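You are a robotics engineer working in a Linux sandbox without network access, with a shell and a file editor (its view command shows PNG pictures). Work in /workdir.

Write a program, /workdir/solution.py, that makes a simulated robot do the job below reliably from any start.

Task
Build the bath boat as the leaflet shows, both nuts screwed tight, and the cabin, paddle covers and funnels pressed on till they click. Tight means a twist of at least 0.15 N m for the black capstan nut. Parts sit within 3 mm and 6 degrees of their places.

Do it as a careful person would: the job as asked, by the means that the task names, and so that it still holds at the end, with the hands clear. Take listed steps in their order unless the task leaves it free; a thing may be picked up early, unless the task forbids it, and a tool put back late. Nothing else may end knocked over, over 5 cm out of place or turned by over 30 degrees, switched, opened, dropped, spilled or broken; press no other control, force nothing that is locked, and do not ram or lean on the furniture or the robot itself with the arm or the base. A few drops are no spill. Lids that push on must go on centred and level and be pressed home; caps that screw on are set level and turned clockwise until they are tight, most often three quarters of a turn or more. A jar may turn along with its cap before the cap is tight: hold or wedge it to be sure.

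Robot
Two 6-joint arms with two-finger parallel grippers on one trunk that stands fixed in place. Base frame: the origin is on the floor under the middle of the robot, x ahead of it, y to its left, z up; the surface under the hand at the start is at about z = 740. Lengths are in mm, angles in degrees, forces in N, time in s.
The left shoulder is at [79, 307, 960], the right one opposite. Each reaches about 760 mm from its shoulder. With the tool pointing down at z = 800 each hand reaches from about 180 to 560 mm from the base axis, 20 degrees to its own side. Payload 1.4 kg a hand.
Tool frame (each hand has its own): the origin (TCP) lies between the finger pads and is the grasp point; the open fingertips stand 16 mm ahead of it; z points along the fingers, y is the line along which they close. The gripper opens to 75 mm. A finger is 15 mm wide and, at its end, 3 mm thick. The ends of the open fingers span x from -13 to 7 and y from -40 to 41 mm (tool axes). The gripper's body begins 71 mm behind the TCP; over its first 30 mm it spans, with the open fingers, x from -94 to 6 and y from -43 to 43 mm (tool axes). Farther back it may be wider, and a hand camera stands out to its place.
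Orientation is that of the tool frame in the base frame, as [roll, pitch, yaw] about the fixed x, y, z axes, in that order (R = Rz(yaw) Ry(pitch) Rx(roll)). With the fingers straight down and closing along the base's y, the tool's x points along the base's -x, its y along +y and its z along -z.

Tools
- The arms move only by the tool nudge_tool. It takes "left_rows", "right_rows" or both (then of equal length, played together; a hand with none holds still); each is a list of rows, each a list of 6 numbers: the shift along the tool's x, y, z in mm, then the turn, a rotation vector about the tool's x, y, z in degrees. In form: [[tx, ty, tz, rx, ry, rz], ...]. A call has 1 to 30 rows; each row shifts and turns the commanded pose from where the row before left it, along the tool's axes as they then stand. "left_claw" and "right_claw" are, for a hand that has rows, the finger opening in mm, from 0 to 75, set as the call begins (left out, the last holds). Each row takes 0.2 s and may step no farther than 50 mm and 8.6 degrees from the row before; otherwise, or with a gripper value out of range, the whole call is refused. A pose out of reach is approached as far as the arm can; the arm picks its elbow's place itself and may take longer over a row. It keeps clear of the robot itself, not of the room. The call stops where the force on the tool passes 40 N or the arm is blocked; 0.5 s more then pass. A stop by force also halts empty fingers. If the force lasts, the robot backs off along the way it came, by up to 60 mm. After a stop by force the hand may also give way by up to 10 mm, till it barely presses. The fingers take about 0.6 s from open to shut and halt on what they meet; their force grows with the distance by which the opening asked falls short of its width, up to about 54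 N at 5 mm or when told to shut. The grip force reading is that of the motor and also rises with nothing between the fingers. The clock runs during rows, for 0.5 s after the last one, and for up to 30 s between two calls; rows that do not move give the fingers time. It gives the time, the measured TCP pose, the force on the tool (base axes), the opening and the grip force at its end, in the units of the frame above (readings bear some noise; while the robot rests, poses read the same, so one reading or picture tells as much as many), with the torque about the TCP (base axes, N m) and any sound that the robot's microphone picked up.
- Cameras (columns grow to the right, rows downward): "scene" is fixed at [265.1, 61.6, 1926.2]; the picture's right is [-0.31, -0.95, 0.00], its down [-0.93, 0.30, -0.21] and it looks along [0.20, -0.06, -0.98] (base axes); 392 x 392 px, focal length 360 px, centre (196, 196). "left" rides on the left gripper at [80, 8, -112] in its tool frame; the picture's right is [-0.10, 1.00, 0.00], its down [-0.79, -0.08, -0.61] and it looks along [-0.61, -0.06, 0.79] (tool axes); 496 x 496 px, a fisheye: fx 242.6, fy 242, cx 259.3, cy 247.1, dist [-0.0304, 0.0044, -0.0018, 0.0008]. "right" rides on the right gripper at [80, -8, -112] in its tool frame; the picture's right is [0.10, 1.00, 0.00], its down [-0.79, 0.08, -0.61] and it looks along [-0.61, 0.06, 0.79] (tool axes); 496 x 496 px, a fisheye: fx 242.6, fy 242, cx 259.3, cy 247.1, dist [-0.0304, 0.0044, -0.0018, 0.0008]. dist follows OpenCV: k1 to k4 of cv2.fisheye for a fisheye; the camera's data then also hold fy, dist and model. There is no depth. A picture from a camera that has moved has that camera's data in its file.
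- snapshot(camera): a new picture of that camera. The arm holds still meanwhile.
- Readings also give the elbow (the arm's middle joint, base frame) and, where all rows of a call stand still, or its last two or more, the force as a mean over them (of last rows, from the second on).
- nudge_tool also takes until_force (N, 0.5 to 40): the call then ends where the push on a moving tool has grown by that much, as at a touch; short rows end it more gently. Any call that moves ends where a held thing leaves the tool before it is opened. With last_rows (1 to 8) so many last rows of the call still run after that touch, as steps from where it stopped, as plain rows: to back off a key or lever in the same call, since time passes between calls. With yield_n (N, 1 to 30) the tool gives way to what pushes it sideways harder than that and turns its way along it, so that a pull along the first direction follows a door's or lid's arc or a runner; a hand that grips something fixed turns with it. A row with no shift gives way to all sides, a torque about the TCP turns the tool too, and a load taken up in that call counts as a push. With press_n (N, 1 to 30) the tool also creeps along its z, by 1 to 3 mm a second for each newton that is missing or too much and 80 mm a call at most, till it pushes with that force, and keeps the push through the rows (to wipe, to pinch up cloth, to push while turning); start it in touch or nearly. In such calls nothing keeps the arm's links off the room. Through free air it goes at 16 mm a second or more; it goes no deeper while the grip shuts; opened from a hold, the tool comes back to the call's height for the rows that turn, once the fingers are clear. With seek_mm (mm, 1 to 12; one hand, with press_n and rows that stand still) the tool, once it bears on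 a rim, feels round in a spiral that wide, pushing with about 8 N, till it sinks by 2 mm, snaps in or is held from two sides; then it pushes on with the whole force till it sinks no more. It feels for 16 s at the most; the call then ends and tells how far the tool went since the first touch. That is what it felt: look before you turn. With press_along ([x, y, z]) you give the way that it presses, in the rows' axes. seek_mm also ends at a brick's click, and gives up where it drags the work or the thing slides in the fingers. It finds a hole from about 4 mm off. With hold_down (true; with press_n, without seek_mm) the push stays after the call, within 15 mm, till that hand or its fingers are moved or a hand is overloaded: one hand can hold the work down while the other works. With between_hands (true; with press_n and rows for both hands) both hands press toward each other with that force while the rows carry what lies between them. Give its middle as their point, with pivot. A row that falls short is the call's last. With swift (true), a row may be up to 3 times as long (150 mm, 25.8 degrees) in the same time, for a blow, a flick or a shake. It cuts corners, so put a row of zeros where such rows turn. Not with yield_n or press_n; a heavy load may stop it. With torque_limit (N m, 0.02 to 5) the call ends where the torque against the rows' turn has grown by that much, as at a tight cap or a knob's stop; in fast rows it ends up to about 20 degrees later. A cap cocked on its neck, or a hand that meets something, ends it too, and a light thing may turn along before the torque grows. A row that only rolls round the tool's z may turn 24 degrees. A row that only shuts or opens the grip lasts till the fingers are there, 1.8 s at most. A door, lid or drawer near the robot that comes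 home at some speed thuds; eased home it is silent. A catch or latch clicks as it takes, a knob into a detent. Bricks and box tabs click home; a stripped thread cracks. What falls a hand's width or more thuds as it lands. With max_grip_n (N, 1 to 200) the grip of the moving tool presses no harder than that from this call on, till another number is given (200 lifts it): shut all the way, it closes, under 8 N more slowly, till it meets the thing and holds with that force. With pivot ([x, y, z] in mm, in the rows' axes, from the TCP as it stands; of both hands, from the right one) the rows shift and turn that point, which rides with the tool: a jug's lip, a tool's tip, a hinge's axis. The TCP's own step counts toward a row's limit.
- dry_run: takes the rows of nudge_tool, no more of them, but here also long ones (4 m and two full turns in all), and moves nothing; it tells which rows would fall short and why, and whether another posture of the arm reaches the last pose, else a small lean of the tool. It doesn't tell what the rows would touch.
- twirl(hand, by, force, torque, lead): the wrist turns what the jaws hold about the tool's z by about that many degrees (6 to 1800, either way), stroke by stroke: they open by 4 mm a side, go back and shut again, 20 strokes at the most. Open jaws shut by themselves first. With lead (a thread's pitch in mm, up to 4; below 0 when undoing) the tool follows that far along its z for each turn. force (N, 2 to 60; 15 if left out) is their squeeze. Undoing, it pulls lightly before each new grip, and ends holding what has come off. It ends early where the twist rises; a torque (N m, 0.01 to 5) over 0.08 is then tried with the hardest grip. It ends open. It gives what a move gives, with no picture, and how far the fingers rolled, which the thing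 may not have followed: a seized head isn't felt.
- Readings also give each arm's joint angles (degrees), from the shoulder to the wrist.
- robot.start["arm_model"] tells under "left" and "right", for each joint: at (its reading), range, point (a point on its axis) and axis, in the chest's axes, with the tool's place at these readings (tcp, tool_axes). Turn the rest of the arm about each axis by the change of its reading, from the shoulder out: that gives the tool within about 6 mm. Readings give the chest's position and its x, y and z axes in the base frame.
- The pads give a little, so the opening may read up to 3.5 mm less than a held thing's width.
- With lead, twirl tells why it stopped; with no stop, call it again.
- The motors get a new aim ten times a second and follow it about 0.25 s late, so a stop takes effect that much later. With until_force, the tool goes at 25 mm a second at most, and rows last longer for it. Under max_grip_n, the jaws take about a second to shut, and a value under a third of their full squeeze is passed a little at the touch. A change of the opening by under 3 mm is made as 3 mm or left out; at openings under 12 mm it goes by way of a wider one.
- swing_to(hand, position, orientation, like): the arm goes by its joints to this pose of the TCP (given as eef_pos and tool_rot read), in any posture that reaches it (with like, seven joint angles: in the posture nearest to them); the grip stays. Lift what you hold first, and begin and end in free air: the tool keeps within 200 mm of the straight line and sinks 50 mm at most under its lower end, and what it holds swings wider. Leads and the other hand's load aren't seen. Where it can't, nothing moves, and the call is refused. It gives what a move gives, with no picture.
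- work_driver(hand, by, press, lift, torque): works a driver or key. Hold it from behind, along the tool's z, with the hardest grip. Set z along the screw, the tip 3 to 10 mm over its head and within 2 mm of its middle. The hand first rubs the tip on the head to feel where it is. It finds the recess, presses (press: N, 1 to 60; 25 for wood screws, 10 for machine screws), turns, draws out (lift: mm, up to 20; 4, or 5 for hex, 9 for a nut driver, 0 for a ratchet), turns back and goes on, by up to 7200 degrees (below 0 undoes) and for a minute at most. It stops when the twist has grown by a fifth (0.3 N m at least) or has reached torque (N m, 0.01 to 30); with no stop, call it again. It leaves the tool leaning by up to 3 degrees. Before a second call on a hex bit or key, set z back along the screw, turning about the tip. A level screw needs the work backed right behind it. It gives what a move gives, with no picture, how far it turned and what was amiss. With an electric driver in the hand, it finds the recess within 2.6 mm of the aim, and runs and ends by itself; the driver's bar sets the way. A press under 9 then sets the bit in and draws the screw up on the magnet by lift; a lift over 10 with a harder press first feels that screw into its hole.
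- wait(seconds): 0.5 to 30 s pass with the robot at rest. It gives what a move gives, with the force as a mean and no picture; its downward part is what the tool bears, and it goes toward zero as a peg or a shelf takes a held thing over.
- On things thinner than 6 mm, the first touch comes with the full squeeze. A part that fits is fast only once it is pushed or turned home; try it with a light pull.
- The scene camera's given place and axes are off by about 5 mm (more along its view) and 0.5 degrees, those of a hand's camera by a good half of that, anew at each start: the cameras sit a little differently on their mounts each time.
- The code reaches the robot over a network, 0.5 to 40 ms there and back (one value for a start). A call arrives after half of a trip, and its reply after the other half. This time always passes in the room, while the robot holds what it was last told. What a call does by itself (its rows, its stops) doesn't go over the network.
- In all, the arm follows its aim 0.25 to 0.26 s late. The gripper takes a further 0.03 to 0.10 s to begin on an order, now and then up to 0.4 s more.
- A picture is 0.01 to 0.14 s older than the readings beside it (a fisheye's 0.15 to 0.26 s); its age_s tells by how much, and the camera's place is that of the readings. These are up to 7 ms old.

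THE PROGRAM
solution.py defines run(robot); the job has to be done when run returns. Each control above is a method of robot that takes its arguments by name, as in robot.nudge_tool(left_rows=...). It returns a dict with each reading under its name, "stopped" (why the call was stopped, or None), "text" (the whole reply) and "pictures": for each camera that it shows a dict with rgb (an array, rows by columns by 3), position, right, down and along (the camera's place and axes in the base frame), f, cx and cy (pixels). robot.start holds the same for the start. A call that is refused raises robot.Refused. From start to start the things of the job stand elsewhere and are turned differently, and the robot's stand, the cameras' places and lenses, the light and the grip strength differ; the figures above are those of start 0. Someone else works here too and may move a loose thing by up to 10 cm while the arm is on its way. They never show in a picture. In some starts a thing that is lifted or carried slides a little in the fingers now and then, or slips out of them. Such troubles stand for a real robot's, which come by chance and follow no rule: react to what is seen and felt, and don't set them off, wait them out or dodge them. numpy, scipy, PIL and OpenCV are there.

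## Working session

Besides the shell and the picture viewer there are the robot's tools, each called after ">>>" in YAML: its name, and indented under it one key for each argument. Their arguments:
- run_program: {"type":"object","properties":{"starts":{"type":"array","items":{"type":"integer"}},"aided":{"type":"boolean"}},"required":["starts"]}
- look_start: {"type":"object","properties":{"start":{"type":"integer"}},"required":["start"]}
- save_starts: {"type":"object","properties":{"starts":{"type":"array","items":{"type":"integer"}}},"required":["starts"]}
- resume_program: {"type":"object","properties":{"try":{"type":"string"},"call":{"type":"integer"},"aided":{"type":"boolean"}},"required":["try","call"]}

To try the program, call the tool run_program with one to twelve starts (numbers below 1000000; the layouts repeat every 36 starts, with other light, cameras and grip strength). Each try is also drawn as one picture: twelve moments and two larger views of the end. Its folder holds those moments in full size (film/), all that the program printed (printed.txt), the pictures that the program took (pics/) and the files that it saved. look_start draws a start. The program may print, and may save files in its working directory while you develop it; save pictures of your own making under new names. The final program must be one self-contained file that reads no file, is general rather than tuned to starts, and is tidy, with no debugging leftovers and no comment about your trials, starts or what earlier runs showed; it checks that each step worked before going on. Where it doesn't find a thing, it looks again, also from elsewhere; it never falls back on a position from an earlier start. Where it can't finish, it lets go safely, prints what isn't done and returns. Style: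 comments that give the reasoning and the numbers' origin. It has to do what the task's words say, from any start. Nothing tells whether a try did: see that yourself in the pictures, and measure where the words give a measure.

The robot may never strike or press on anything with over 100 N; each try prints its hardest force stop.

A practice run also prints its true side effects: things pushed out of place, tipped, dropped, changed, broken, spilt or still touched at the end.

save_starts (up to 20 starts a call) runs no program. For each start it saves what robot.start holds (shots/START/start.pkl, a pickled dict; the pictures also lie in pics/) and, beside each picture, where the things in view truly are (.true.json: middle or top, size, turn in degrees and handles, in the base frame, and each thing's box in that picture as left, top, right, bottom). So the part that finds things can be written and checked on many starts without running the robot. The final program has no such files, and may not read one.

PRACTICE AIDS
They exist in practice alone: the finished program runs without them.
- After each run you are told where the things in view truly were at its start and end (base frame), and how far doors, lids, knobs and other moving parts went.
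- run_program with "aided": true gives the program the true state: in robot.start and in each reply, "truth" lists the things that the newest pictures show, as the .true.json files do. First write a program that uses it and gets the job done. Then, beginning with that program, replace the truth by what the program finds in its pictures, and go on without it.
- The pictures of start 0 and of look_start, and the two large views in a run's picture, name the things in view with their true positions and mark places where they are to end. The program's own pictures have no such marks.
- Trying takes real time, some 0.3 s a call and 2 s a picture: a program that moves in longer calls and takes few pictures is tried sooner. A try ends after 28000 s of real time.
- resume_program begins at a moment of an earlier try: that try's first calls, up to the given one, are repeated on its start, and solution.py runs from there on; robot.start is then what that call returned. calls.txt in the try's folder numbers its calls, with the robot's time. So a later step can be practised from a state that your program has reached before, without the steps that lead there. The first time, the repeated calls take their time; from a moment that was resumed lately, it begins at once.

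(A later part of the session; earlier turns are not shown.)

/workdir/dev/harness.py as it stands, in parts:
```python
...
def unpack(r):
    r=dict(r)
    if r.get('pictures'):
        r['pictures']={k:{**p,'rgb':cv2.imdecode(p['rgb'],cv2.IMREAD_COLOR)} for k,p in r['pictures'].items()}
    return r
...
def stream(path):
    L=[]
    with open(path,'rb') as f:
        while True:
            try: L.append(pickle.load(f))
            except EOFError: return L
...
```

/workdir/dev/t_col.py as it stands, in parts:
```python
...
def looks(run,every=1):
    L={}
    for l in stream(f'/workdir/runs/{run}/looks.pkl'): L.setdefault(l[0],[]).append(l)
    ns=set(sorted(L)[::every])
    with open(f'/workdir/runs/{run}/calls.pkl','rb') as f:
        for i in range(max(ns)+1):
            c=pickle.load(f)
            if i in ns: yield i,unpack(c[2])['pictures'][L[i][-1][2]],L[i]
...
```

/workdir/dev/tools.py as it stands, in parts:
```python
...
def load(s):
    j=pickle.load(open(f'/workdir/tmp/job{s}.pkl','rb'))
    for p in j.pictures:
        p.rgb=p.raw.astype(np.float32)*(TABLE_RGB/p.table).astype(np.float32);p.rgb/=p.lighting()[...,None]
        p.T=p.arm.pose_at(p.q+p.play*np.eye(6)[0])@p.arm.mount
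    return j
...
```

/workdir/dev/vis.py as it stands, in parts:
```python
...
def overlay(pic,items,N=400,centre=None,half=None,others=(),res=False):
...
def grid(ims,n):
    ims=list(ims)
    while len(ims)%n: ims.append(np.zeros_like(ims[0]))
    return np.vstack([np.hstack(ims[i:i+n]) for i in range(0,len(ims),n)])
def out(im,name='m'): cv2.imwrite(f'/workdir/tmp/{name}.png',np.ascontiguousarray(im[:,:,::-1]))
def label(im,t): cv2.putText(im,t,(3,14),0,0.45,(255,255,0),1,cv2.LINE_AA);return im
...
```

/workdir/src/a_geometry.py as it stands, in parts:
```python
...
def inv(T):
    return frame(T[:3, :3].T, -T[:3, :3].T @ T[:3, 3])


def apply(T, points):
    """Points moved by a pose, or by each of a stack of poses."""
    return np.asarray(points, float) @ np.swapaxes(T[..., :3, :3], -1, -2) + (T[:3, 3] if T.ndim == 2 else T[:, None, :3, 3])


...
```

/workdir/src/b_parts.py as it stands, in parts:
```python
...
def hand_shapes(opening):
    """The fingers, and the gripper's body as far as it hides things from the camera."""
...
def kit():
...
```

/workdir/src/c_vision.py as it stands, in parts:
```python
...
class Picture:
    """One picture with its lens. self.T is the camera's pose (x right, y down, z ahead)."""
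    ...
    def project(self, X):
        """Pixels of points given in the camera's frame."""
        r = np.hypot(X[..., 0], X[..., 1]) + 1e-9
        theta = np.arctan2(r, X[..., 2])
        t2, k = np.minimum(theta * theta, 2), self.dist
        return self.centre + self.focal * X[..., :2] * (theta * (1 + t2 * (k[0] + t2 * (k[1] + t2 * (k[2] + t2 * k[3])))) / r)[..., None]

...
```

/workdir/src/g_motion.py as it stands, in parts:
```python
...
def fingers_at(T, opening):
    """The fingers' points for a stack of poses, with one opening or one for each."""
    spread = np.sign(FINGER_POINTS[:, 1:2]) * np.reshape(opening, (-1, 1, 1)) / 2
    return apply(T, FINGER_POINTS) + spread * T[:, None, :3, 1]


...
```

```bash
cd /workdir; cat src/b_parts.py src/e_world.py
```

```text
from a_geometry import *

# --------------------------------------------------------------------- parts
# All dimensions were measured in close-up pictures. Each part has its origin in the middle of
# its underside (the wheels: on their axle), with x towards the bow and z up as in the finished boat.

PLAN = [(-150, 37), (85, 37), (115, 28), (137.4, 13.8), (150, 0), (137.4, -13.8), (115, -28), (85, -37), (-150, -37)]
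INSIDE = [(-146, 33), (84.4, 33), (113.3, 24.3), (134.8, 10.7), (144.6, 0), (134.8, -10.7), (113.3, -24.3), (84.4, -33),
          (-146, -33)]
RIM, DECK, CABIN, ROOF = 39.7, 5.8, 34.0, 5.0   # heights
POSTS, PEGS = (-86.0, 74.0), (-30.0, -2.0)      # x of the hull's threaded posts and of the cabin's pegs
SOCKET = (84.2, 25.0)                           # where the mast stands on the wooden holder

# A finger's sections: z, x of its back and of its front, thickness.
FINGER = ((16, -5.9, 6.3, 2.7), (-11, -25.9, 6.6, 7.3), (-45.8, -46, 6.7, 21.5), (-57, -65, 9.5, 22.4))


def hull_shape():
    s = Shape(1.5).prism(PLAN, 0, RIM, BLUE).box(-184, -150, -6.6, 6.6, 26, RIM, BLUE).prism(INSIDE, 3.8, RIM, None)
    s.box(-178.3, -153.7, -2.7, 2.7, 26, RIM, None)
    s.box(-13.8, -6.2, 33, 37, 27.7, RIM, None).box(-13.8, -6.2, -37, -33, 27.7, RIM, None)
    s.box(2.7, 59.3, -12.3, 12.3, 3.8, 9.8, BLUE).box(5.2, 56.8, -9.8, 9.8, 3.8, 9.8, None)
    for x in POSTS:
        s.cylinder(x, 0, 6.9, 3.8, 38.9, BLUE).cylinder(x, 0, 3.8, 38.9, 60, BLUE)
    return s.finish()


def deck_shape():
    s = Shape(1.5).prism(PLAN, 0, DECK, BROWN).box(-48.4, 36.4, -15, 15, DECK, 17.6, BROWN)
    s.cylinder(-127, 0, 5.4, DECK, 20.7, BROWN)
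    s.cylinder(112, 0, 7.4, DECK, 19.6, BROWN).cylinder(112, 0, 4.1, DECK, 19.6, None)
    for x, y, post in ((-25, 29.5, POSTS[0]), (5, 29.5, POSTS[1])):
        s.cylinder(x, y, 2.9, DECK, 14.2, BROWN).cylinder(x, -y, 2.9, DECK, 14.2, BROWN).cylinder(post, 0, 4.6, 0, DECK, None)
    return s.finish()


def rudder_shape():
    return Shape().box(-11.5, 11.5, -1.4, 1.4, 0, 35.1, YELLOW).box(-13.5, 13.5, -6.4, 6.4, 35.1, 47, YELLOW).finish()


def wheels_shape():
    s = Shape().cylinder(0, 0, 3, -39, 39, ORANGE, turn(x=90)).cylinder(0, 0, 6.7, -13.8, 13.8, ORANGE, turn(x=90))
    for side in (90, -90):   # the paddles may stand at any angle, so the space they sweep has no set colour
        s.cylinder(0, 0, 23.5, 42.3, 54, GLARE, turn(x=side), False).cylinder(0, 0, 24, 39, 42.3, ORANGE, turn(x=side))
    return s.finish()


def bar_shape():
    return Shape().box(-24.6, 24.6, -8.6, 8.6, 0, 19.5, STEEL).finish()


def nut_shape():
    return Shape().cylinder(0, 0, 13, 0, 19, BLACK).cylinder(0, 0, 4, 0, 19, None).finish()


def cabin_shape():
    s = Shape().box(-47, 47, -19.5, 19.5, 0, CABIN, WHITE).box(-43.7, 43.7, -16.2, 16.2, 0, CABIN - 3, None)
    for x in PEGS:
        s.cylinder(x, 0, 3.8, CABIN, 53, WHITE)
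    for x in range(-34, 35, 17):
        for side in (90, -90):
            s.cylinder(0, 0, 3.7, 19.5, 19.8, PANE, shift(x, 0, 23) @ turn(x=side))
    return s.finish()


def cover_shape(colour):
    arch = [(-31, 0), (-25.7, 11), (-11.9, 18.1), (11.9, 18.1), (25.7, 11), (31, 0)]
    return Shape().box(-28, 28, 3.6, 18.3, 0, 16.5, colour).prism(arch, 18.25, -3.6, colour, turn(x=90)).finish()


def roof_shape():
    s = Shape().box(-53, 53, -24, 24, 0, ROOF, TEAL).box(21.9, 42.1, -10.1, 10.1, ROOF, 15.7, TEAL)
    for x in PEGS:
        s.cylinder(x - 1, 0, 4.6, 0, ROOF, None)
    return s.finish()


def funnel_shape():
    return Shape().cylinder(0, 0, 10.5, 0, 32.3, YELLOW).cylinder(0, 0, 10.5, 32.3, 42, BLACK).cylinder(0, 0, 4.3, 0, 42, None).finish()


def wheelhouse_shape():
    s = Shape().box(-14, 14, -14, 14, 0, 25.5, CREAM).box(-15.5, 15.5, -15.5, 15.5, 25.5, 28, CREAM)
    for angle in range(0, 360, 90):
        s.box(14, 14.3, -9, 9, 12.2, 21.1, PANE, turn(z=angle))
    return s.finish()


def ring_shape():
    return Shape().torus(12.4, 5.1, 5.1, STRIPED).finish()


def mast_shape():
    s = Shape().cylinder(0, 0, 3.5, 0, 72, WHITE).cylinder(0, 0, 8, 45.7, 57, PURPLE)
    return s.cylinder(0, 0, 4.5, 72, 79, YELLOW, outlined=False).finish()


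def holder_shape():
    """The wooden stand of the wheels and the mast, with its origin on the table under the wheels."""
    s = Shape(1.5).box(-38, 113, -41, 41, 0, 8, WOOD).box(68, 98, -26, -15, 8, 26, WOOD)
    for y in (-25, 25):
        s.box(-10, 10, y - 3, y + 3, 8, 40, WOOD).box(-4, 4, y - 3, y + 3, 31, 40, None)
    return s.cylinder(*SOCKET, 7.3, 8, 22, WOOD).cylinder(*SOCKET, 4.1, 8, 22, None).finish()


def hand_shapes(opening):
    """The fingers, and the gripper's body as far as it hides things from the camera."""
    fingers = Shape(1.5)
    for side in (1, -1):
        rings = [[(x, side * (opening / 2 + y), z) for x, y in ((back, 0), (front, 0), (front, thick), (back, thick))]
                 for z, back, front, thick in FINGER]
        for low, high in zip(rings, rings[1:]):
            fingers.loft(low, high, HAND)
    return fingers.finish()


HAND_BODY = Shape(20).box(-94, 9, -62, 62, -240, -54, HAND).finish()
HAND_CAMERA = Shape(20).box(9, 105, -30, 30, -150, -92, HAND).finish()


def resting(shape, R):
    """The pose in which a shape, turned by R, lies on the plane z = 0 with its middle over the origin."""
    middle = apply(R, shape.middle)
    return shift(-middle[0], -middle[1], -apply(R, shape.corners)[:, 2].min()) @ R


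class Thing:
    """A body with a pose: in the base frame, or in the tool's frame while an arm holds it.

    colours: those that give it away in a picture. rests: the ways it can be laid down.
    folds: how often it looks the same in a turn about its own z (0: round). perch: its height on the holder.
    pinches: where the fingers can take it, as (middle, the axis they close along, width, how poor a hold that is).
    """

    def __init__(self, name, shape, colours=(), pinches=(), rests=(turn(),), folds=1, perch=0.0):
        self.name, self.shape, self.colours, self.pinches, self.folds = name, shape, colours, pinches, folds
        self.rests = [resting(shape, R) for R in rests]
        self.perches = [raised(resting(shape, turn()), perch)] * bool(perch)
        self.stands = self.perches or self.rests   # how it is looked for
        self.symmetries = np.array([turn(z=angle) for angle in np.arange(0, 360, 360 / (folds or 36))])
        if name == 'wheels':
            self.symmetries = np.array([turn(y=angle) @ S for angle in range(0, 360, 15) for S in self.symmetries])
        side = np.sort(shape.high - shape.low)
        self.least = 0.04 * side[1] * side[2] if name in ('mast', 'life ring') else 0.15 * side[0] * side[2]
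        self.T, self.holder, self.states, self.lost, self.clicked = None, None, None, False, False

    def pose(self):
        return self.holder.pose() @ self.T if self.holder else self.T

    def middle(self):
        return apply(self.pose(), self.shape.middle)


def kit():
    X, Y, Z = 0, 1, 2
    on_side = (turn(), turn(x=90), turn(x=-90))
    nut = nut_shape(), [BLACK], [((0, 0, 13), X, 26, 0)]
    funnel = funnel_shape(), [YELLOW], [((0, 0, 31), X, 21.2, 0), ((0, 0, 21), Z, 42, 1)], on_side[:2]
    cover = [((0, 8, 12), X, 56, 0), ((0, 4, 12), X, 56, 0.4), ((0, 0, 11), Y, 36.5, 0.3)]
    return [
        Thing('hull', hull_shape(), [BLUE], [((x, y, 30), Y, 4, 0) for x in (-26, 6) for y in (-35, 35)]),
        Thing('deck', deck_shape(), [BROWN],
              [((-8, 0, 14), Y, 30, 0)] + [((-10, y, 12.8), X, 35.8, 2) for y in (-29.5, 29.5)]),
        Thing('wheels', wheels_shape(), [ORANGE], [((0, 0, 0), X, 12.8, 0)], folds=2, perch=10),
        Thing('rudder', rudder_shape(), [YELLOW], [((0, 1.7, 42.7), X, 27, 0)], [turn(x=82)], 2),
        Thing('cabin', cabin_shape(), [WHITE], [((0, 0, 28), Y, 39, 0), ((-16, 0, 45), X, 35.6, 1)]
              + [((15, y, CABIN / 2), Z, CABIN, 1) for y in (-14, 14)], on_side),
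        Thing('green cover', cover_shape(GREEN), [GREEN], cover),
        Thing('red cover', cover_shape(RED), [RED], cover),
        Thing('roof', roof_shape(), [TEAL], [((31.6, 0, 12), axis, 20.2, 0) for axis in (X, Y)]),
        Thing('first nut', *nut, folds=0),
        Thing('second nut', *nut, folds=0),
        Thing('first funnel', *funnel, folds=0),
        Thing('second funnel', *funnel, folds=0),
        Thing('life ring', ring_shape(), [RED], [((0, 0, 5.1), X, 35, 0)], folds=0),
        Thing('mast', mast_shape(), [PURPLE], [((0, 0, 51.3), X, 16, 0)], [turn(x=85)], 0, perch=8),
        Thing('ballast bar', bar_shape(), [STEEL], [((0, 0, 15), Y, 17.6, 0), ((0, 0, 15), X, 50, 0.5)], folds=2),
        Thing('wheelhouse', wheelhouse_shape(), [CREAM], [((0, 0, 25), X, 31, 0)], folds=4),
        Thing('holder', holder_shape())]


class Slot:
    """Where a part belongs: its pose on the part below, and how far it slides down to get there.

    A part that clicks has a spot to press on, right over what it clicks onto.
    """

    def __init__(self, part, base, T, depth, spot=None):
        self.part, self.base, self.T, self.depth, self.spot = part, base, T, depth, spot
        self.screws = 'nut' in part
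        self.rest = 7.5 if self.screws else 2 if spot else 0   # the last of the way, which takes turning or pressing


# The leaflet's steps, in its order.
SLOTS = (
    Slot('rudder', 'hull', shift(-166, 0, RIM - 34.6), 34.6),
    Slot('wheels', 'hull', shift(-10, 0, 30.8), 33),
    Slot('ballast bar', 'hull', shift(31, 0, 3.8), 6),
    Slot('deck', 'hull', shift(z=RIM), 20.3),
    Slot('first nut', 'hull', shift(POSTS[0], 0, RIM + DECK), 14.5),
    Slot('second nut', 'hull', shift(POSTS[1], 0, RIM + DECK), 14.5),
    Slot('cabin', 'deck', shift(-6, 0, DECK), 12, (11, 0, CABIN)),
    Slot('green cover', 'deck', shift(-10, -40.4, DECK), 8.7, (0, 10, 16.5)),
    Slot('red cover', 'deck', shift(-10, 40.4, DECK) @ turn(z=180), 8.7, (0, 10, 16.5)),
    Slot('roof', 'cabin', shift(1, 0, CABIN), 19),
    Slot('first funnel', 'cabin', shift(PEGS[0], 0, CABIN + ROOF), 14, (0, 0, 42)),
    Slot('second funnel', 'cabin', shift(PEGS[1], 0, CABIN + ROOF), 14, (0, 0, 42)),
    Slot('wheelhouse', 'roof', shift(32, 0, ROOF), 11),
    Slot('life ring', 'deck', shift(-127, 0, DECK), 13),
    Slot('mast', 'deck', shift(112, 0, DECK), 14))
from b_parts import *
from c_vision import *
from d_arm import *

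# --------------------------------------------------------------------- world


class World:
    """A Kalman filter over the arms' calibration and the poses of all things.

    Every outline that is fitted in a picture refines the thing's pose and the arm's calibration
    together. The state is kept in the arms and things themselves; here lives its covariance.
    """

    WOBBLE = np.array([0.9, 0.9, 0.8, 0.2, 0.2, 0.2])        # what the arm model leaves over
    FIT_ERROR = np.array([0.15, 0.15, 0.4, 0.35, 0.35, 0.2])  # what blur and shading do to a fit, camera axes

    def __init__(self, robot, things):
        self.robot, self.things = robot, things
        self.arms = [Arm(robot, side) for side in ('left', 'right')]
        spread = []
        for arm in self.arms:   # per arm: calibration, base, camera mount, wobble
            arm.states = np.split(len(spread) + np.arange(29), [11, 17, 23])
            spread += [1.5, 1.5, 1.5, 2.5, 2.5, 3.5, 0.2, 0.3, 0.3, 0.4, 0.5, 6, 6, 1, 0.4, 0.4, 0,
                       2.5, 2.5, 2.5, 0.2, 0.2, 0.2, *self.WOBBLE]
        for thing in things:
            thing.states = len(spread) + np.arange(6)
            spread += [0.0] * 6
        self.P = np.diag(np.square(spread))
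        self.fingers, self.table = {}, {'left': TABLE_RGB, 'right': TABLE_RGB}
        self.lenses = {side: Picture(robot.start['pictures'][side]) for side in self.table}

    # ---- bookkeeping

    def place(self, thing, T, spread, holder=None, pivot=None):
        """Set a thing's pose afresh, with the spread of its twist."""
        thing.T, thing.holder = T, holder
        self.P[thing.states] = self.P[:, thing.states] = 0
        self.loosen(thing, spread, pivot)

    def spread(self, thing, spread, pivot=None):
        """The covariance of a twist about the pivot, or about the thing's middle."""
        G = np.zeros((len(self.P), 6))
        G[thing.states] = lever(thing.T[:3, 3] - (apply(thing.T, thing.shape.middle) if pivot is None else pivot)) * spread
        return G @ G.T

    def loosen(self, thing, spread, pivot=None):
        self.P += self.spread(thing, spread, pivot)

    def tie(self, thing, base, T, spread):
        """Set a thing's pose to one that shares the errors of the thing it sits on."""
        thing.T, thing.holder = T, None
        G = lever(T[:3, 3] - base.T[:3, 3])
        self.P[thing.states] = G @ self.P[base.states]
        self.P[:, thing.states] = self.P[:, base.states] @ G.T
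        self.loosen(thing, spread)

    def sliding(self, things, mm, degrees):
        """The covariance of these things having slid as one: on the table, or between the fingers."""
        first, G = things[0], np.zeros((len(self.P), 6))
        pivot = first.holder.pinch if first.holder else first.middle()
        spread = np.repeat([mm, degrees], 3) * ([1, 0.1, 1, 0.15, 1, 0.15] if first.holder else [1, 1, 0, 0, 0, 1])
        for thing in things:
            G[thing.states] = lever(thing.T[:3, 3] - pivot) * spread
        return G @ G.T

    def jostle(self, things, mm, degrees):
        self.P += self.sliding(things, mm, degrees)

    def correct(self, change):
        for arm in self.arms:
            calibration, base, mount, wobble = (change[states] for states in arm.states)
            arm.calibration, arm.base, arm.wobble = arm.calibration + calibration, arm.base + base, arm.wobble + wobble
            arm.mount = twisted(arm.mount, mount)
        for thing in self.things:
            if thing.T is not None:
                thing.T = twisted(thing.T, change[thing.states])

    # ---- seeing

    def fingers_of(self, arm):
        opening = round(arm.opening)
        if opening not in self.fingers:
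            self.fingers[opening] = hand_shapes(opening)
        return self.fingers[opening]

    def other(self, arm):
        return self.arms[arm is self.arms[0]]

    def look(self, arm):
        picture = Picture(self.robot.snapshot(camera=arm.side)['pictures'][arm.side], self.table[arm.side])
        self.table[arm.side] = picture.table
        picture.arm, picture.fingers, picture.q, picture.play = arm, self.fingers_of(arm), arm.q, arm.play
        self.renew_wobble(arm)
        picture.T = arm.pose() @ arm.mount
        return picture

    def renew_wobble(self, arm):
        """The wobble is forgotten over some five degrees of joint travel."""
        kept, states = min(np.exp(-arm.travelled / 5), 0.95), arm.states[3]
        arm.wobble, arm.travelled = arm.wobble * kept, 0.0
        self.P[states] *= kept
        self.P[:, states] *= kept
        self.P[states, states] += (1 - kept ** 2) * self.WOBBLE ** 2

    def review(self, pictures, things):
        """Go through earlier pictures again, as if the arms stood where they took them."""
        now = [(arm.q, arm.play) for arm in self.arms]
        for picture in pictures:
            arm = picture.arm
            arm.q, arm.play, arm.travelled = picture.q, picture.play, np.inf
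            self.renew_wobble(arm)
            picture.T = arm.pose() @ arm.mount
            for thing in things:
                self.observe(picture, thing)
        for arm, stand in zip(self.arms, now):
            (arm.q, arm.play), arm.travelled = stand, np.inf
            self.renew_wobble(arm)

    def bodies(self, picture, without=None):
        """All that may hide something in a picture, with poses in the camera's frame: its own hand comes first."""
        tool, base, other = inv(picture.arm.mount), inv(picture.T), self.other(picture.arm)
        return ([(picture.fingers, tool), (HAND_BODY, tool)]
                + list(zip((self.fingers_of(other), HAND_BODY, HAND_CAMERA), [base @ other.pose()] * 3))
                + [(thing.shape, base @ thing.pose()) for thing in self.things if thing.T is not None and thing is not without])

    def sway(self, arm, point):
        """How the tool's twist about a point, in base axes, changes with the state."""
        G = np.zeros((6, len(self.P)))
        calibration, base, _, wobble = arm.states
        G[:, wobble], G[:, base] = lever(point - arm.pose()[:3, 3]), lever(point - arm.shoulder)
        G[:, calibration] = G[:, wobble] @ arm.jacobian(arm.true_joints(arm.q)) @ arm.error_terms(arm.q)
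        return G

    def sensitivity(self, arm, thing, T):
        """How the pose T of a thing in the arm's camera changes with the state. No thing: the fingers."""
        H, camera = np.zeros((6, len(self.P))), arm.pose() @ arm.mount
        if thing is not None:
            place = apply(camera, T[:3, 3])
            H = (self.sway(thing.holder, place) if thing.holder else H) - self.sway(arm, place)
            H[:, thing.states] = both(thing.holder.pose()) if thing.holder else np.eye(6)
            H = both(inv(camera)) @ H
        H[:, arm.states[2]] = -both(inv(arm.mount)) @ lever(arm.mount[:3, :3] @ T[:3, 3])
        return H

    def doubt(self, picture, T):
        """The covariance of where a known pose T appears in the picture, as far as it is due to the arm."""
        probe = self.things[0]
        H = self.sensitivity(picture.arm, probe, inv(picture.T) @ T)
        H[:, probe.states] = 0
        return H @ self.P @ H.T + np.diag(self.FIT_ERROR ** 2)

    def observe(self, picture, thing=None, enough=0.75, upsets=()):
        """Fit a thing (or the fingers) in the newest picture and learn from it. Returns the fit, if it is good.

        upsets are the covariances of ever greater mishaps; one is believed only if it makes for a clearly better fit.
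        """
        arm = picture.arm
        if thing is None:
            shape, T, others = picture.fingers, inv(arm.mount), [(HAND_BODY, inv(arm.mount))]
        else:
            shape, T, others = thing.shape, inv(picture.T) @ thing.pose(), self.bodies(picture, thing)
        H, options = self.sensitivity(arm, thing, T), []
        for k, upset in enumerate((0, *upsets)):
            S = H @ (self.P + upset) @ H.T + np.diag(self.FIT_ERROR ** 2)
            fit = search_pose(picture, shape, T, S, others)
            options.append((fit.merit - 0.12 * k, fit, S, self.P + upset))
            _, fit, S, P = max(options, key=lambda option: option[0])
            if fit.merit > (0.75 if k else 1.05):
                break
        self.last = fit   # dbg
        if fit.merit < enough:
            return None
        prior = np.linalg.inv(S)
        gain = P @ H.T @ prior
        self.correct(gain @ twist_to(T, fit.T))
        P = P - gain @ (S - np.linalg.inv(prior + fit.information)) @ gain.T
        self.P = (P + P.T) / 2
        picture.T = arm.pose() @ arm.mount
        return fit
```

```bash
cd /workdir; cat dev/lg; cat dev/tail_steps.py; dev/lg 028_4 10 | cut -c1-170 | head -120
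```

```text
#!/bin/bash
# lg RUN STEP [grep -v pattern]
awk -v s="$2" '/^== /{on=($2==s)} on' /workdir/runs/${1/_/_start}/log.txt | grep -Ev "${3:-ZZZ}" | sed -E 's/ +/ /g; s/\[ /[/g; s/ \]/]/g; s/([0-9])\.([] ])/\1\2/g' | cut -c1-${W:-110}
exec(open('/workdir/dev/spy.py').read())
class TooLong(BaseException): pass
def _guard(*a,**k):
    if REC[0].n>1300 or len(FAILED)>1: raise TooLong()
_wrap(World,'look',_guard)
def attempt(job,s):
    if job.part[s.base] not in job.boat: print('  SKIPPED');return
    try: job.persist(job.mount,s);report(job,s)
    except Setback as e:
        print('  FAILED',s.part,e);FAILED.append(s.part)
        job.hands.regroup()
        for a in job.world.arms:
            if a.held: job.persist(job.fetch,a.held,None)
FAILED=[]
def steps_of(job):
    return [('survey',lambda:(job.survey(),job.take_stock())),('moor',lambda:job.persist(job.moor))]+[(s.part,lambda s=s:attempt(job,s)) for s in SLOTS]+[('end',lambda:job.persist(job.withdraw))]
def run(robot): drive(robot,steps_of,int(open('/workdir/dev/last').read()));print('failed',FAILED)
== 10 red cover call 625
 pick red cover left at [547 467] lean 10 w 56.0 skew 0 cost 6.9 call 625
 #628 see l cover 1.21/238
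 #630 see l cover 1.28/260
 #634 see l cover 1.25/310
 held: span 55.7 pinch [-1.9 0 9.1] planned [0 0 8] turned [0.2 -2.1 -0.1]
 put red cover at [424 332] lean 12 call 634
 #638 see l cover 1.29/279
 #644 see l cover 1.15/243
 pick red cover left at [422 332] lean 20 w 56.0 skew 0 cost 3.7 call 644
 #646 see l cover 1.26/276
 #648 see l cover 1.28/285
 #653 see l cover 1.21/279
 held: span 56.0 pinch [2 -0 10.6] planned [0 0 11] turned [0.2 0.6 0.1]
 insert red cover lean 21 call 653
 vantage 80 [127 397] 0.87 300 151
 #658 see l cover 1.18/274 deck 1.13/542 hull 1.34/279
 #659 see r deck 1.12/201 hull 1.17/231 cover 1.09/110
 #661 see l cover 0.94/221 deck 1.29/480 hull 1.31/294
 #662 see r deck 1.08/279 hull 1.15/211 cover 1.15/88
 hover [0 0] [-2.1 2 2.5] [0.1 -0 -0.1] [-0.5 0.4 0.7]
 #664 see l cover 1.08/222 deck 1.29/469 hull 1.30/293
 #665 see r deck 1.10/284 hull 1.16/217 cover 1.08/91
 hover [0 0] [0.6 -1.9 3.4] [-0.2 -0.2 -0.1] [-0.3 0.2 0.7]
 #667 see l cover 1.09/223 deck 1.31/473 hull 1.33/293
 #668 see r deck 1.10/282 hull 1.15/215 cover 1.07/91
 hover [0 0] [0.3 -0.4 3.5] [-0.1 -0.3 -0.1] [0 -0.4 0.6]
 down [-0.6 0.4 0.7] [-1 0.2 5.1]
 #671 see l cover 1.01/221 deck 1.32/473 hull 1.31/291
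 #672 see r deck 1.11/281 hull 1.14/211 cover 1.06/92
 hover [0 0] [-0.3 1.4 3.2] [0.1 0 0] [-0.3 -0.4 0.7]
 #674 see l cover 0.97/221 deck 1.31/469 hull 1.33/292
 #675 see r deck 1.12/282 hull 1.16/212 cover 1.07/92
 hover [0 0] [0.3 -0.3 2.3] [-0 -0.2 0.2] [0.3 -0.1 0.7]
 down [-0.4 -0.2 0.4] [-1.3 0.1 1.7]
 #678 see l cover 1.06/221 deck 1.30/473 hull 1.31/290
 #679 see r deck 1.09/280 hull 1.13/213 cover 1.06/93
 hover [-0.2 0.2] [-0.3 0 3.5] [-0.1 -0.2 -0] [-0.5 0.3 0.6]
 down [-0.7 -0 0.1] [-1 0.3 4.8]
 #682 see l cover 0.93/221 deck 1.30/476 hull 1.32/291
 #683 see r deck 1.10/281 hull 1.10/214 cover 1.11/92
 hover [0 0.5] [-0.8 1.2 1] [0.1 0.2 -0] [-0.7 0.2 0.7]
 down [-0.3 0.7 -0] [-0.8 -0.3 2.5]
 #686 see l cover 0.99/221 deck 1.27/476 hull 1.31/292
 #687 see r deck 1.08/280 hull 1.13/212 cover 1.11/94
 hover [0.2 0.5] [-0.5 0.9 3.8] [-0.1 -0.1 -0.1] [-0.5 -0.3 1]
 down [-0.4 0.7 0.4] [-1.3 0.3 4.4]
 #690 see l cover 1.03/223 deck 1.31/476 hull 1.33/288
 #691 see r deck 1.06/282 hull 1.11/216 cover 1.06/94
 hover [0.2 0.2] [0.2 0.8 4.5] [-0.1 -0.3 0.1] [0.1 0.1 0.6]
 down [-0.3 0.9 1.4] [-1.5 0.6 4.7]
 #694 see l cover 0.96/220 deck 1.28/469 hull 1.35/291
 #695 see r deck 1.08/280 hull 1.10/216 cover 1.10/92
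 hover [-0.5 -0.2] [-0.5 0.1 2.4] [0.3 -0 0.2] [-0.4 0.2 0.6]
 down [-0.9 -0.5 -0.2] [-1.3 1.1 2.5]
 #698 see l cover 0.97/219 deck 1.26/396 hull 1.32/288
 #699 see r deck 1.07/281 hull 1.10/213 cover 1.12/92
 hover [0.5 0.2] [-0.7 0.4 2.5] [0.2 -0.1 -0.3] [0.1 -0.2 0.4]
 down [-0.5 -0.1 0.5] [-1.1 0.4 4.5]
 #702 see l cover 0.96/221 deck 1.27/472 hull 1.33/295
 #703 see r deck 1.07/279 hull 1.10/219 cover 1.13/92
 hover [0.5 0.2] [1.1 0.4 3.9] [0 -0.1 0.1] [0.1 0.1 1.1]
 down [0.9 -0 4.5] [-1.4 0.4 5.8]
 #706 see l cover 0.95/219 deck 1.29/465 hull 1.33/290
 #707 see r deck 1.06/275 hull 1.10/215 cover 1.14/93
 hover [-0.5 -0.8] [-1.8 -0.2 0.8] [0.1 0.1 0] [-0.5 0.5 0.7]
 #709 see l cover 0.94/219 deck 1.24/363 hull 1.35/290
 #710 see r deck 1.04/277 hull 1.09/213 cover 1.14/94
 hover [-0.5 -0.8] [-0.7 -0.4 2.8] [0.1 0 -0] [-0.1 -0.1 0.8]
 down [-0.7 -0.7 1.3] [-0.5 0.7 4]
 #713 see l cover 0.97/220 deck 1.31/474 hull 1.33/293
 #714 see r deck 1.09/278 hull 1.08/218 cover 1.07/93
 hover [0.5 0.2] [1 0.3 3.3] [-0.4 -0.2 0.1] [-0 -0.2 0.5]
 down [0.6 0.1 3] [-2.1 0.9 4.4]
 #717 see l cover 0.99/220 deck 1.21/380 hull 1.35/294
 #718 see r deck 1.07/279 hull 1.09/220 cover 1.03/95
 hover [0 -1] [1 -0.5 4.2] [0.1 -0.1 -0.1] [0.2 -0.1 0.6]
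 down [0.6 -1.4 3.8] [-1.8 0.9 5.5]
 #721 see l cover 0.96/219 deck 1.30/473 hull 1.32/291
 #722 see r deck 1.08/276 hull 1.08/217 cover 1.11/93
 hover [-0.2 -1] [-1.2 -1.4 2.8] [-0.1 -0 -0.1] [-0.5 -0.4 0.8]
 down [-1 -1.9 1.7] [-0.2 1 3.9]
 #725 see l cover 0.99/220 deck 1.21/340 hull 1.33/295
 #726 see r deck 1.07/279 hull 1.09/220 cover 1.10/94
 hover [0 -1] [1.2 0.3 3.7] [0 0.1 -0] [-0.5 -0 0.9]
 #728 see l cover 1.00/219 deck 1.19/372 hull 1.35/294
 #729 see r deck 1.08/278 hull 1.06/221 cover 1.06/96
 hover [0 -1] [0.3 -0.9 4] [-0 -0.2 0.2] [-0.2 -0.1 0.7]
 down [-0.7 -0 2] [-0.9 0.5 6.5]
 #732 see l cover 1.02/219 deck 1.21/369 hull 1.34/294
 #733 see r deck 1.08/278 hull 1.10/218 cover 1.05/94
 hover [0.2 0.2] [0.8 0.8 3.6] [0.1 -0.1 -0.1] [-0.5 -0.1 0.5]
 down [-0.2 0.5 1.7] [-1.4 0.5 5.1]
 #736 see l cover 0.96/219 deck 1.25/364 hull 1.33/291
 #737 see r deck 1.10/279 hull 1.15/217 cover 1.09/95
 hover [0.2 0.2] [0.3 1.3 3.8] [-0.2 -0.2 -0] [-0.1 -0.1 0.8]
 down [-0.1 1.4 0.1] [-1 -0.2 1.8]
 #740 see l cover 0.93/219 deck 1.24/339 hull 1.33/291
 #741 see r deck 1.09/277 hull 1.11/216 cover 1.09/94
 hover [-0.5 -1] [-1 -1.2 2.9] [-0 0 0.1] [-0.1 -0 0.6]
 down [-1.3 -1.1 1.2] [-0.5 0.9 2.9]
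 #744 see l cover 0.91/219 deck 1.24/329 hull 1.32/295
 #745 see r deck 1.09/279 hull 1.07/217 cover 1.08/95
 hover [0.2 0.2] [0.3 0.6 2.8] [-0 0.1 -0.1] [-0.3 0.1 0.3]
 down [0.4 0.1 2.5] [-1.5 0.9 3.2]
 #748 see l cover 1.01/219 deck 1.24/405 hull 1.34/293
 #749 see r deck 1.09/278 hull 1.13/213 cover 1.10/95
 hover [-1.5 0] [-1.1 -0.8 4] [-0.1 -0.1 -0] [-0.3 0.2 0.7]
 down [-1.3 -0.8 0.9] [-0.4 0.9 3.9]
 #752 see l cover 0.95/219 deck 1.24/478 hull 1.35/294
 #753 see r deck 1.12/278 hull 1.12/221 cover 1.09/95
 hover [0.2 -1.5] [0.1 -1.2 3.5] [-0.1 -0.1 0.2] [0.1 -0 0.7]
 down [-0.2 -1.4 1.6] [-1.4 0.8 3.5]
 #756 see l cover 0.92/219 deck 1.18/282 hull 1.33/301
 #757 see r deck 1.12/278 hull 1.14/213 cover 1.05/95
 hover [-1.5 0.2] [-0.7 0.8 3.6] [0.1 0.1 -0.3] [-0.1 -0.1 0.9]
 down [-0.6 0.5 1.4] [-0.6 1.1 5]
 #760 see l cover 0.93/219 deck 1.23/370 hull 1.35/291
 #761 see r deck 1.10/278 hull 1.12/214 cover 1.09/93
 hover [-1.5 0] [-0.8 0.6 2.3] [0.1 0 -0.3] [0.4 -0.3 0.4]
```

```bash
cd /workdir; dev/lg 028_4 10 "see " | tail -32; cat dev/lk.py; cd dev; export OMP_NUM_THREADS=1; python3 lk.py 028_start4 674 675 half=110 cols=2
```

```text
 SETBACK the red cover does not go on
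 put red cover at [316 188] lean 17 call 776
 pick red cover right at [317 189] lean 30 w 56.0 skew 0 cost 6.2 call 786
 held: span 55.0 pinch [3.3 0.1 14.2] planned [0 0 13.5] turned [0 0.7 0]
 insert red cover lean 31 call 795
 vantage 80 [124 411] 0.99 239 178
 SETBACK something is in the way of the red cover
 put red cover at [400 -280] lean 30 call 805
 pick red cover right at [402 -281] lean 20 w 56.0 skew 0 cost 6.6 call 817
 held: span 56.0 pinch [0.6 0 11.5] planned [0 0 11] turned [0.2 0.9 0]
 insert red cover lean 21 call 825
 vantage 80 [106 140] 0.89 251 176
 SETBACK something is in the way of the red cover
 put red cover at [400 -280] lean 19 call 835
 pick red cover right at [400 -280] lean 20 w 56.0 skew 0 cost 10.6 call 846
 held: span 55.4 pinch [1.3 0 12.9] planned [0 0 13.5] turned [0.1 1.3 -0.3]
 insert red cover lean 21 call 856
 vantage 80 [114 141] 0.89 250 176
 SETBACK something is in the way of the red cover
 insert red cover lean 20 call 866
 vantage 80 [152 278] 0.79 243 151
 hover [0 0] [-0.8 -0.8 3.1] [-0.1 -0 -0.2] [0.8 0.4 0.7]
 down [0.3 -0.6 -4.5] [-0.5 -0 0.7]
 home [0.4 -0.2 3.6] [-1 -0.4 1.7]
 home [0.5 -0.1 3.9] [-0.7 -0.4 3.6]
 home [0.8 0.1 5] [-1.8 -0.5 8.5]
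 there [-1.1 0.4 3] [0.1 1.9 0.1] [-0.4 -0.7 0.5]
 misfit 2 [-0.2 0 1.4 0.4 -0.9 -0.2]
 #895 {'heard': 'snap'}
 pushed right 10 [-0.6 3.9 -0.4] [-0.1 1.1 16]
 TRUE red cover [0.6 -0.6 0.5] yaw 0.0 tilt 0 hull [403.0, -10.0, 770.0] 85.0
 cpu 39
# python3 lk.py RUN n1 n2:name ... [half=..] [N=..] [raw=1]: overlays of recorded looks
from tools import *
def main(run,*args):
    opt=dict(a.split('=') for a in args if '=' in a);N=int(opt.get('N',330));K={t.name:t for t in kit()}
    want=[a.split(':') for a in args if '=' not in a];ns={int(w[0]) for w in want}
    C={}
    with open(f'/workdir/runs/{run}/calls.pkl','rb') as f:
        for i in range(max(ns)+1):
            c=pickle.load(f)
            if i in ns: C[i]=c
    L=stream(f'/workdir/runs/{run}/looks.pkl');ims=[]
    for w in want:
        n=int(w[0]);ls=[l for l in L if l[0]==n];_,T,side,mount,op,_,_,_,_,poses=ls[-1]
        p=Picture(unpack(C[n][2])['pictures'][side]);p.T=T
        names=[l[5] for l in ls];focus=[k for k in K if w[1] in k][0] if len(w)>1 else names[0]
        items=[(K[k].shape,poses[k]) for k in names];hand=[(hand_shapes(op),inv(mount)),(HAND_BODY,inv(mount))]
        if 'fing' in opt: items.append(hand.pop(0))
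        c=p.project(apply(poses[focus],K[focus].shape.middle));half=float(opt.get('half',55))
        if half>200: c=np.array([248,248.])
        if 'raw' in opt: ims.append(overlay(p,[],N,c,half))
        if opt.get('raw')!='2': ims.append(label(overlay(p,items,N,c,half,hand+[(K[k].shape,poses[k]) for k in poses if k not in names]),str(n)))
    out(grid(ims,min(len(ims),int(opt.get('cols',4)))))
if __name__=='__main__': main(*sys.argv[1:])
```

View /workdir/tmp/m.png

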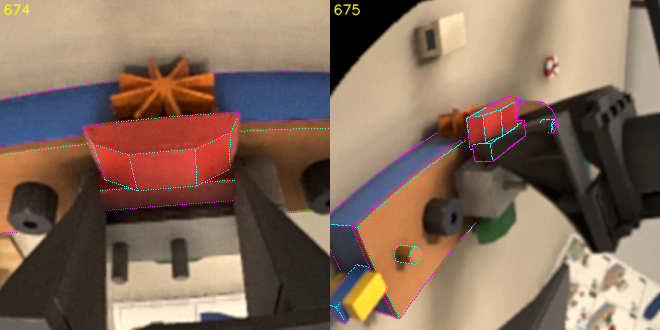

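```bash
cd /workdir/dev; export OMP_NUM_THREADS=1; python3 lk.py 028_start4 674:red 675:red half=65 cols=2 raw=1 N=500 fing=1
```

```text
(no output)
```

View /workdir/tmp/m.png

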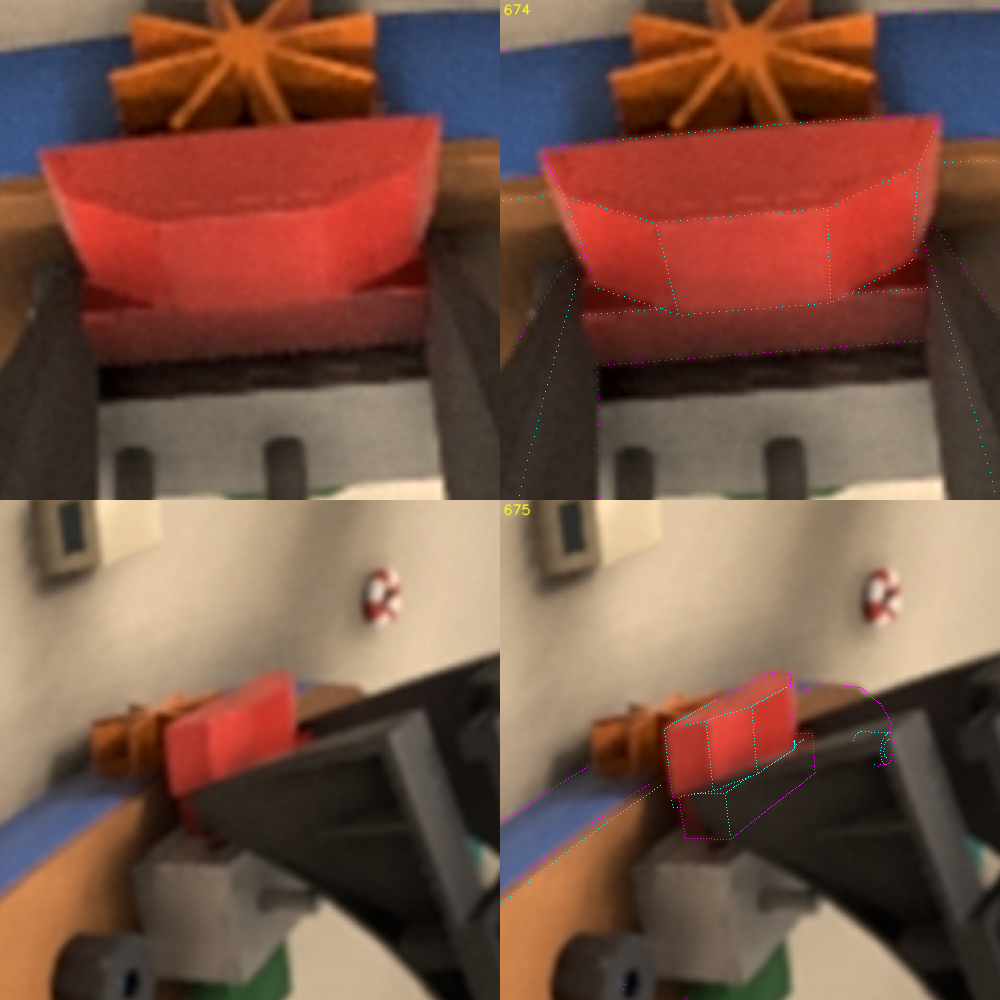

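```bash
cd /workdir/dev; cat spy.py; cat tools.py | head -80
```

```text
# development only: logging wrappers; exec'd inside the built solution
import pickle,time,contextlib,traceback,sys,os
np.set_printoptions(precision=1,suppress=True,linewidth=200)
LOOKS=open('looks.pkl','wb');REC=[None];BASE=[0]
def ncall(): return REC[0].n+BASE[0]
def _wrap(cls,name,before=None,after=None):
    f=getattr(cls,name)
    def g(self,*a,**k):
        if before: before(self,*a,**k)
        r=f(self,*a,**k)
        if after: after(self,r,*a,**k)
        return r
    setattr(cls,name,g)
_seen=[]
def _obs(w,r,p,thing=None,*a,**k):
    if thing is None or getattr(p,'n',None)!=REC[0].n: return
    _seen.append(f"{thing.name.split()[-1][:5]}{'' if r else '!'} {w.last.merit:.2f}/{w.last.length:.0f}")
    pickle.dump((p.n,p.T,p.arm.side,p.arm.mount,p.arm.opening,thing.name,w.last.T,w.last.score,bool(r),{t.name:inv(p.T)@t.pose() for t in w.things if t.T is not None}),LOOKS);LOOKS.flush()
def _look(w,p,arm): p.n=REC[0].n;_seen.clear()
_wrap(World,'observe',after=_obs);_wrap(World,'look',after=_look)
_wrap(Hands,'see',after=lambda h,r,arm,*t,**k: print(f'  #{REC[0].n} see',arm.side[0],' '.join(_seen)))
def lean(T): return round(float(np.degrees(np.arccos(np.clip(-T[2,2],-1,1)))))
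_wrap(Hands,'pick',lambda h,t,hold: print(f' pick {t.name} {hold.arm.side} at',t.middle()[:2].round(),'lean',lean(t.T@hold.pose),'w',hold.width,'skew',hold.skew,f'cost {hold.cost:.1f} call',ncall()),
      lambda h,r,t,hold: print('  held: span',hold.arm.span,'pinch',apply(t.T,hold.middle),'planned',apply(inv(hold.pose),hold.middle),'turned',twist_to(inv(hold.pose),t.T)[3:]))
_wrap(Hands,'put_down',lambda h,t,T: print(f' put {t.name} at',apply(T,t.shape.middle)[:2].round(),'lean',lean(T@inv(t.T)),'call',ncall()))
_wrap(Hands,'insert',lambda h,t,s,b,S,*a: print(f' insert {t.name} lean',lean(b.T@s.T@S@inv(t.T)),'call',ncall()))
def _read(a,r,reply):
    extra={k:v for k,v in reply.items() if not k.startswith(('left','right','chest','head','stopped ')) and k not in('t','text','pictures','truth','arm_model') and v}
    if extra and REC[0]: print(f'  #{REC[0].n}',extra)
_wrap(Arm,'read',after=_read)
def save_job(job,step):
    r=job.robot;pics=job.pictures;job.pictures=[];job.robot=job.world.robot=None;g=job.grips;job.grips={}
    for a in job.world.arms: a.robot=None;a.reply={k:v for k,v in a.reply.items() if k!='pictures'}
    state=dict(P=job.world.P,table=job.world.table,arms=[{k:v for k,v in vars(a).items() if k not in('robot','held','planned')} for a in job.world.arms],
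      things={t.name:t.T for t in job.things},more={t.name:(t.stands,t.lost) for t in job.things},tab={k:v for k,v in vars(job.table).items() if k!='world'},boat=[t.name for t in job.boat],step=step,call=ncall(),t=r.last['t'])
    pickle.dump(state,open(f'state{step}.pkl','wb'))
    job.robot=job.world.robot=r;job.pictures=pics;job.grips=g
    for a in job.world.arms: a.robot=r
def load_job(rec):
    """Find the saved state whose clock and pose match the resumed start."""
    import glob
    for f in sorted(glob.glob('/workdir/runs/*/state*.pkl'),reverse=True):
        st=pickle.load(open(f,'rb'))
        if abs(st['t']-rec.start['t'])<0.15: break
    else: raise RuntimeError('no state')
    start=dict(rec.start);first=pickle.load(open('/workdir/shots/0/start.pkl','rb'))
    rec.start={**first,**{k:v for k,v in start.items() if k!='pictures'}}
    job=Job(rec);job.world.P=st['P'];job.world.table=st['table']
    for a,v in zip(job.world.arms,st['arms']): vars(a).update(v)
    for t in job.things:
        t.T=st['things'][t.name]
        if 'more' in st: t.stands,t.lost=st['more'][t.name]
    job.table=Table.__new__(Table);vars(job.table).update(st['tab']);job.table.world=job.world
    job.boat[:]=[job.part[n] for n in st['boat']];job.hands=Hands(job.world,job.table,job.boat);job.grips={};BASE[0]=st['call']
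    print('resumed',f);return job,st['step']
def drive(robot,steps_of,last=99):
    rec=REC[0]=Recorder(robot);out=[]
    with open('log.txt','w',buffering=1) as f, contextlib.redirect_stdout(f):
        try:
            if robot.start['t']>1: job,done=load_job(rec)
            else: job,done=Job(rec),-1
            for k,(name,step) in enumerate(steps_of(job)):
                if done<k<=last:
                    t0=time.process_time();print('==',k,name,'call',ncall());step();save_job(job,k);out.append(f'{k}:{ncall()}');print(f'   cpu {time.process_time()-t0:.0f}')
        except BaseException as e:
            traceback.print_exc(file=f);out.append(repr(e)[:150])
    print(' '.join(out))

TRUE={'rudder':'rudder','wheels':'wheels','bar':'bar','deck':'deck','nut':'nut','cabin':'boat cabin','roof':'roof','funnel':'funnel','wheelhouse':'wheelhouse','ring':'ring','mast':'mast'}
def report(job,slot):
    seen=REC[0].seen;th=job.part[slot.part];key=TRUE.get(slot.part.split()[-1],slot.part.split()[0]+' paddle')
    ref=[t for t in seen if 'hull' in t['name']];me=[t for t in seen if key in t['name']]
    if not ref or not me: return
    H=frame(turn(z=ref[0]['yaw']),ref[0]['centre'])@shift(*-job.part['hull'].shape.middle)
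    T=slot.T;b=slot.base
    while b!='hull': s=[s for s in SLOTS if s.part==b][0];T=s.T@T;b=s.base
    t=min(me,key=lambda t:np.linalg.norm(t['centre']-apply(H@T,th.shape.middle)))
    print('  TRUE',slot.part,apply(inv(H),t['centre'])-apply(T,th.shape.middle),'yaw',wrap(t['yaw']-ref[0]['yaw']),'tilt',t['tilt'],'hull',ref[0]['centre'],ref[0]['yaw'])
_wrap(Hands,'tow',lambda h,t: print(' tow',t.name,t.middle().round(),'call',ncall()))
_wrap(Job,'find',lambda j,t: print(' find',t.name,'call',ncall()),lambda j,r,t: print('  found at',t.middle().round(),'up',t.T[2,:3],'call',ncall()))
from vis import *
from harness import *
from j_job import *
NAMES={'blue boat hull':['hull'],'steel ballast bar':['ballast bar'],'orange paddle wheels':['wheels'],'yellow rudder':['rudder'],'brown boat deck':['deck'],'teal cabin roof':['roof'],'cream wheelhouse':['wheelhouse'],'white mast':['mast'],'life ring':['life ring'],'black capstan nut':['first nut','second nut'],'red paddle cover':['red cover'],'green paddle cover':['green cover'],'white boat cabin':['cabin'],'yellow boat funnel':['first funnel','second funnel']}
def load(s):
    j=pickle.load(open(f'/workdir/tmp/job{s}.pkl','rb'))
    for p in j.pictures:
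        p.rgb=p.raw.astype(np.float32)*(TABLE_RGB/p.table).astype(np.float32);p.rgb/=p.lighting()[...,None]
        p.T=p.arm.pose_at(p.q+p.play*np.eye(6)[0])@p.arm.mount
    return j
def truths(s):
    D={}
    for t in truth(s):
        D[[n for n in NAMES[t['name']] if n not in D][0]]=t
    return D
def true_poses(t,thing):
    c=np.array(t['centre']);n=thing.name;Z=turn(z=t['yaw']);Rs=[Z]
    if 'cover' in n: Rs=[Z,Z@turn(z=180)]
    if t['tilt']>20:
        if 'funnel' in n: Rs=[turn(z=a)@turn(y=90) for a in range(0,360,15)]
        else: Rs=[Z@turn(x=a*t['tilt']) for a in(1,-1)]
    return [frame(R,c)@shift(*-thing.shape.middle) for R in Rs]
```

```bash
cd /workdir/dev; cat vis.py | head -70; cat > fg.py <<'E'
# python3 fg.py RUN n ... : the other hand's fingers, overlaid in the watcher's picture n (own picture n-1)
from tools import *
def main(run,*args):
    opt=dict(a.split('=') for a in args if '=' in a);N=int(opt.get('N',500));K={t.name:t for t in kit()}
    ns=[int(a) for a in args if '=' not in a];C={}
    with open(f'/workdir/runs/{run}/calls.pkl','rb') as f:
        for i in range(max(ns)+1):
            c=pickle.load(f)
            if i in ns: C[i]=c
    L=stream(f'/workdir/runs/{run}/looks.pkl');ims=[]
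    for n in ns:
        own=[l for l in L if l[0]==n-1];held=own[0][5];_,T0,_,m0,op0,_,_,_,_,P0=own[-1]
        _,T,side,mount,op,_,_,_,_,poses=[l for l in L if l[0]==n][-1]
        tool=poses[held]@inv(m0@P0[held])
        p=Picture(unpack(C[n][2])['pictures'][side]);p.T=T
        c=p.project(apply(tool,(-10,0,-10)));half=float(opt.get('half',70))
        ims+=[overlay(p,[],N,c,half),label(overlay(p,[(hand_shapes(op0),tool),(K['cabin'].shape,poses['cabin'])],N,c,half),str(n))]
        F=apply(inv(poses['cabin']),fingers_at(tool[None],op0)[0])
        d=np.maximum(np.abs(F[:,1])-19.5,F[:,2]-34);print(n,'gap to cabin',d.min(),F[d.argmin()]);print((inv(poses['cabin'])@tool).round(2))
    out(grid(ims,2))
main(*sys.argv[1:])
E
export OMP_NUM_THREADS=1; python3 fg.py 028_start4 675 872
```

```text
import sys;sys.path[:0]=['/workdir/src','/workdir/dev']
from c_vision import *
import pickle,json,time
np.set_printoptions(precision=2, suppress=True, linewidth=170)
def overlay(pic,items,N=400,centre=None,half=None,others=(),res=False):
    Es=[Edges(pic,s,T,[x for x in list(items)+list(others) if x[0] is not s or x[1] is not T],1.0) for s,T in items]
    if centre is None:
        px=np.vstack([e.pixel for e in Es]+([] if len(Es[0].pixel) else [np.array([[0,0],[495,495.]])]));centre=(px.min(0)+px.max(0))/2;half=(px.max(0)-px.min(0)).max()/2+10
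    k=N/(2*half);M=np.array([[k,0,N/2-k*centre[0]],[0,k,N/2-k*centre[1]]])
    im=cv2.warpAffine(np.clip(pic.rgb*1.15,0,255).astype(np.uint8),M,(N,N),flags=cv2.INTER_CUBIC)
    for e in Es:
        for p,b in zip(e.pixel@M[:,:2].T+M[:,2],e.border):
            x,y=int(round(p[0])),int(round(p[1]))
            if 0<=x<N and 0<=y<N: im[y,x]=(255,0,255) if b else (0,255,255)
    return im
def grid(ims,n):
    ims=list(ims)
    while len(ims)%n: ims.append(np.zeros_like(ims[0]))
    return np.vstack([np.hstack(ims[i:i+n]) for i in range(0,len(ims),n)])
def out(im,name='m'): cv2.imwrite(f'/workdir/tmp/{name}.png',np.ascontiguousarray(im[:,:,::-1]))
def label(im,t): cv2.putText(im,t,(3,14),0,0.45,(255,255,0),1,cv2.LINE_AA);return im
def truth(s):
    th={}
    for c in ['scene','left','right']:
        for t in json.load(open(f'/workdir/shots/{s}/pics/000_{c}.true.json'))['things']: th[(t['name'],tuple(t['centre']))]=t
    return [th[k] for k in sorted(th)]
675 gap to cabin 2.8581085913909448 [-36.75  22.36  32.14]
[[-0.01  1.    0.01 -4.69]
 [ 0.95  0.01 -0.32 37.3 ]
 [-0.32  0.01 -0.95 33.79]
 [ 0.    0.    0.    1.  ]]Traceback (most recent call last):
  File "/workdir/dev/fg.py", line 21, in <module>
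    main(*sys.argv[1:])
    ~~~~^^^^^^^^^^^^^^^
  File "/workdir/dev/fg.py", line 13, in main
    _,T,side,mount,op,_,_,_,_,poses=[l for l in L if l[0]==n][-1]
                                    ~~~~~~~~~~~~~~~~~~~~~~~~~^^^^
IndexError: list index out of range
```

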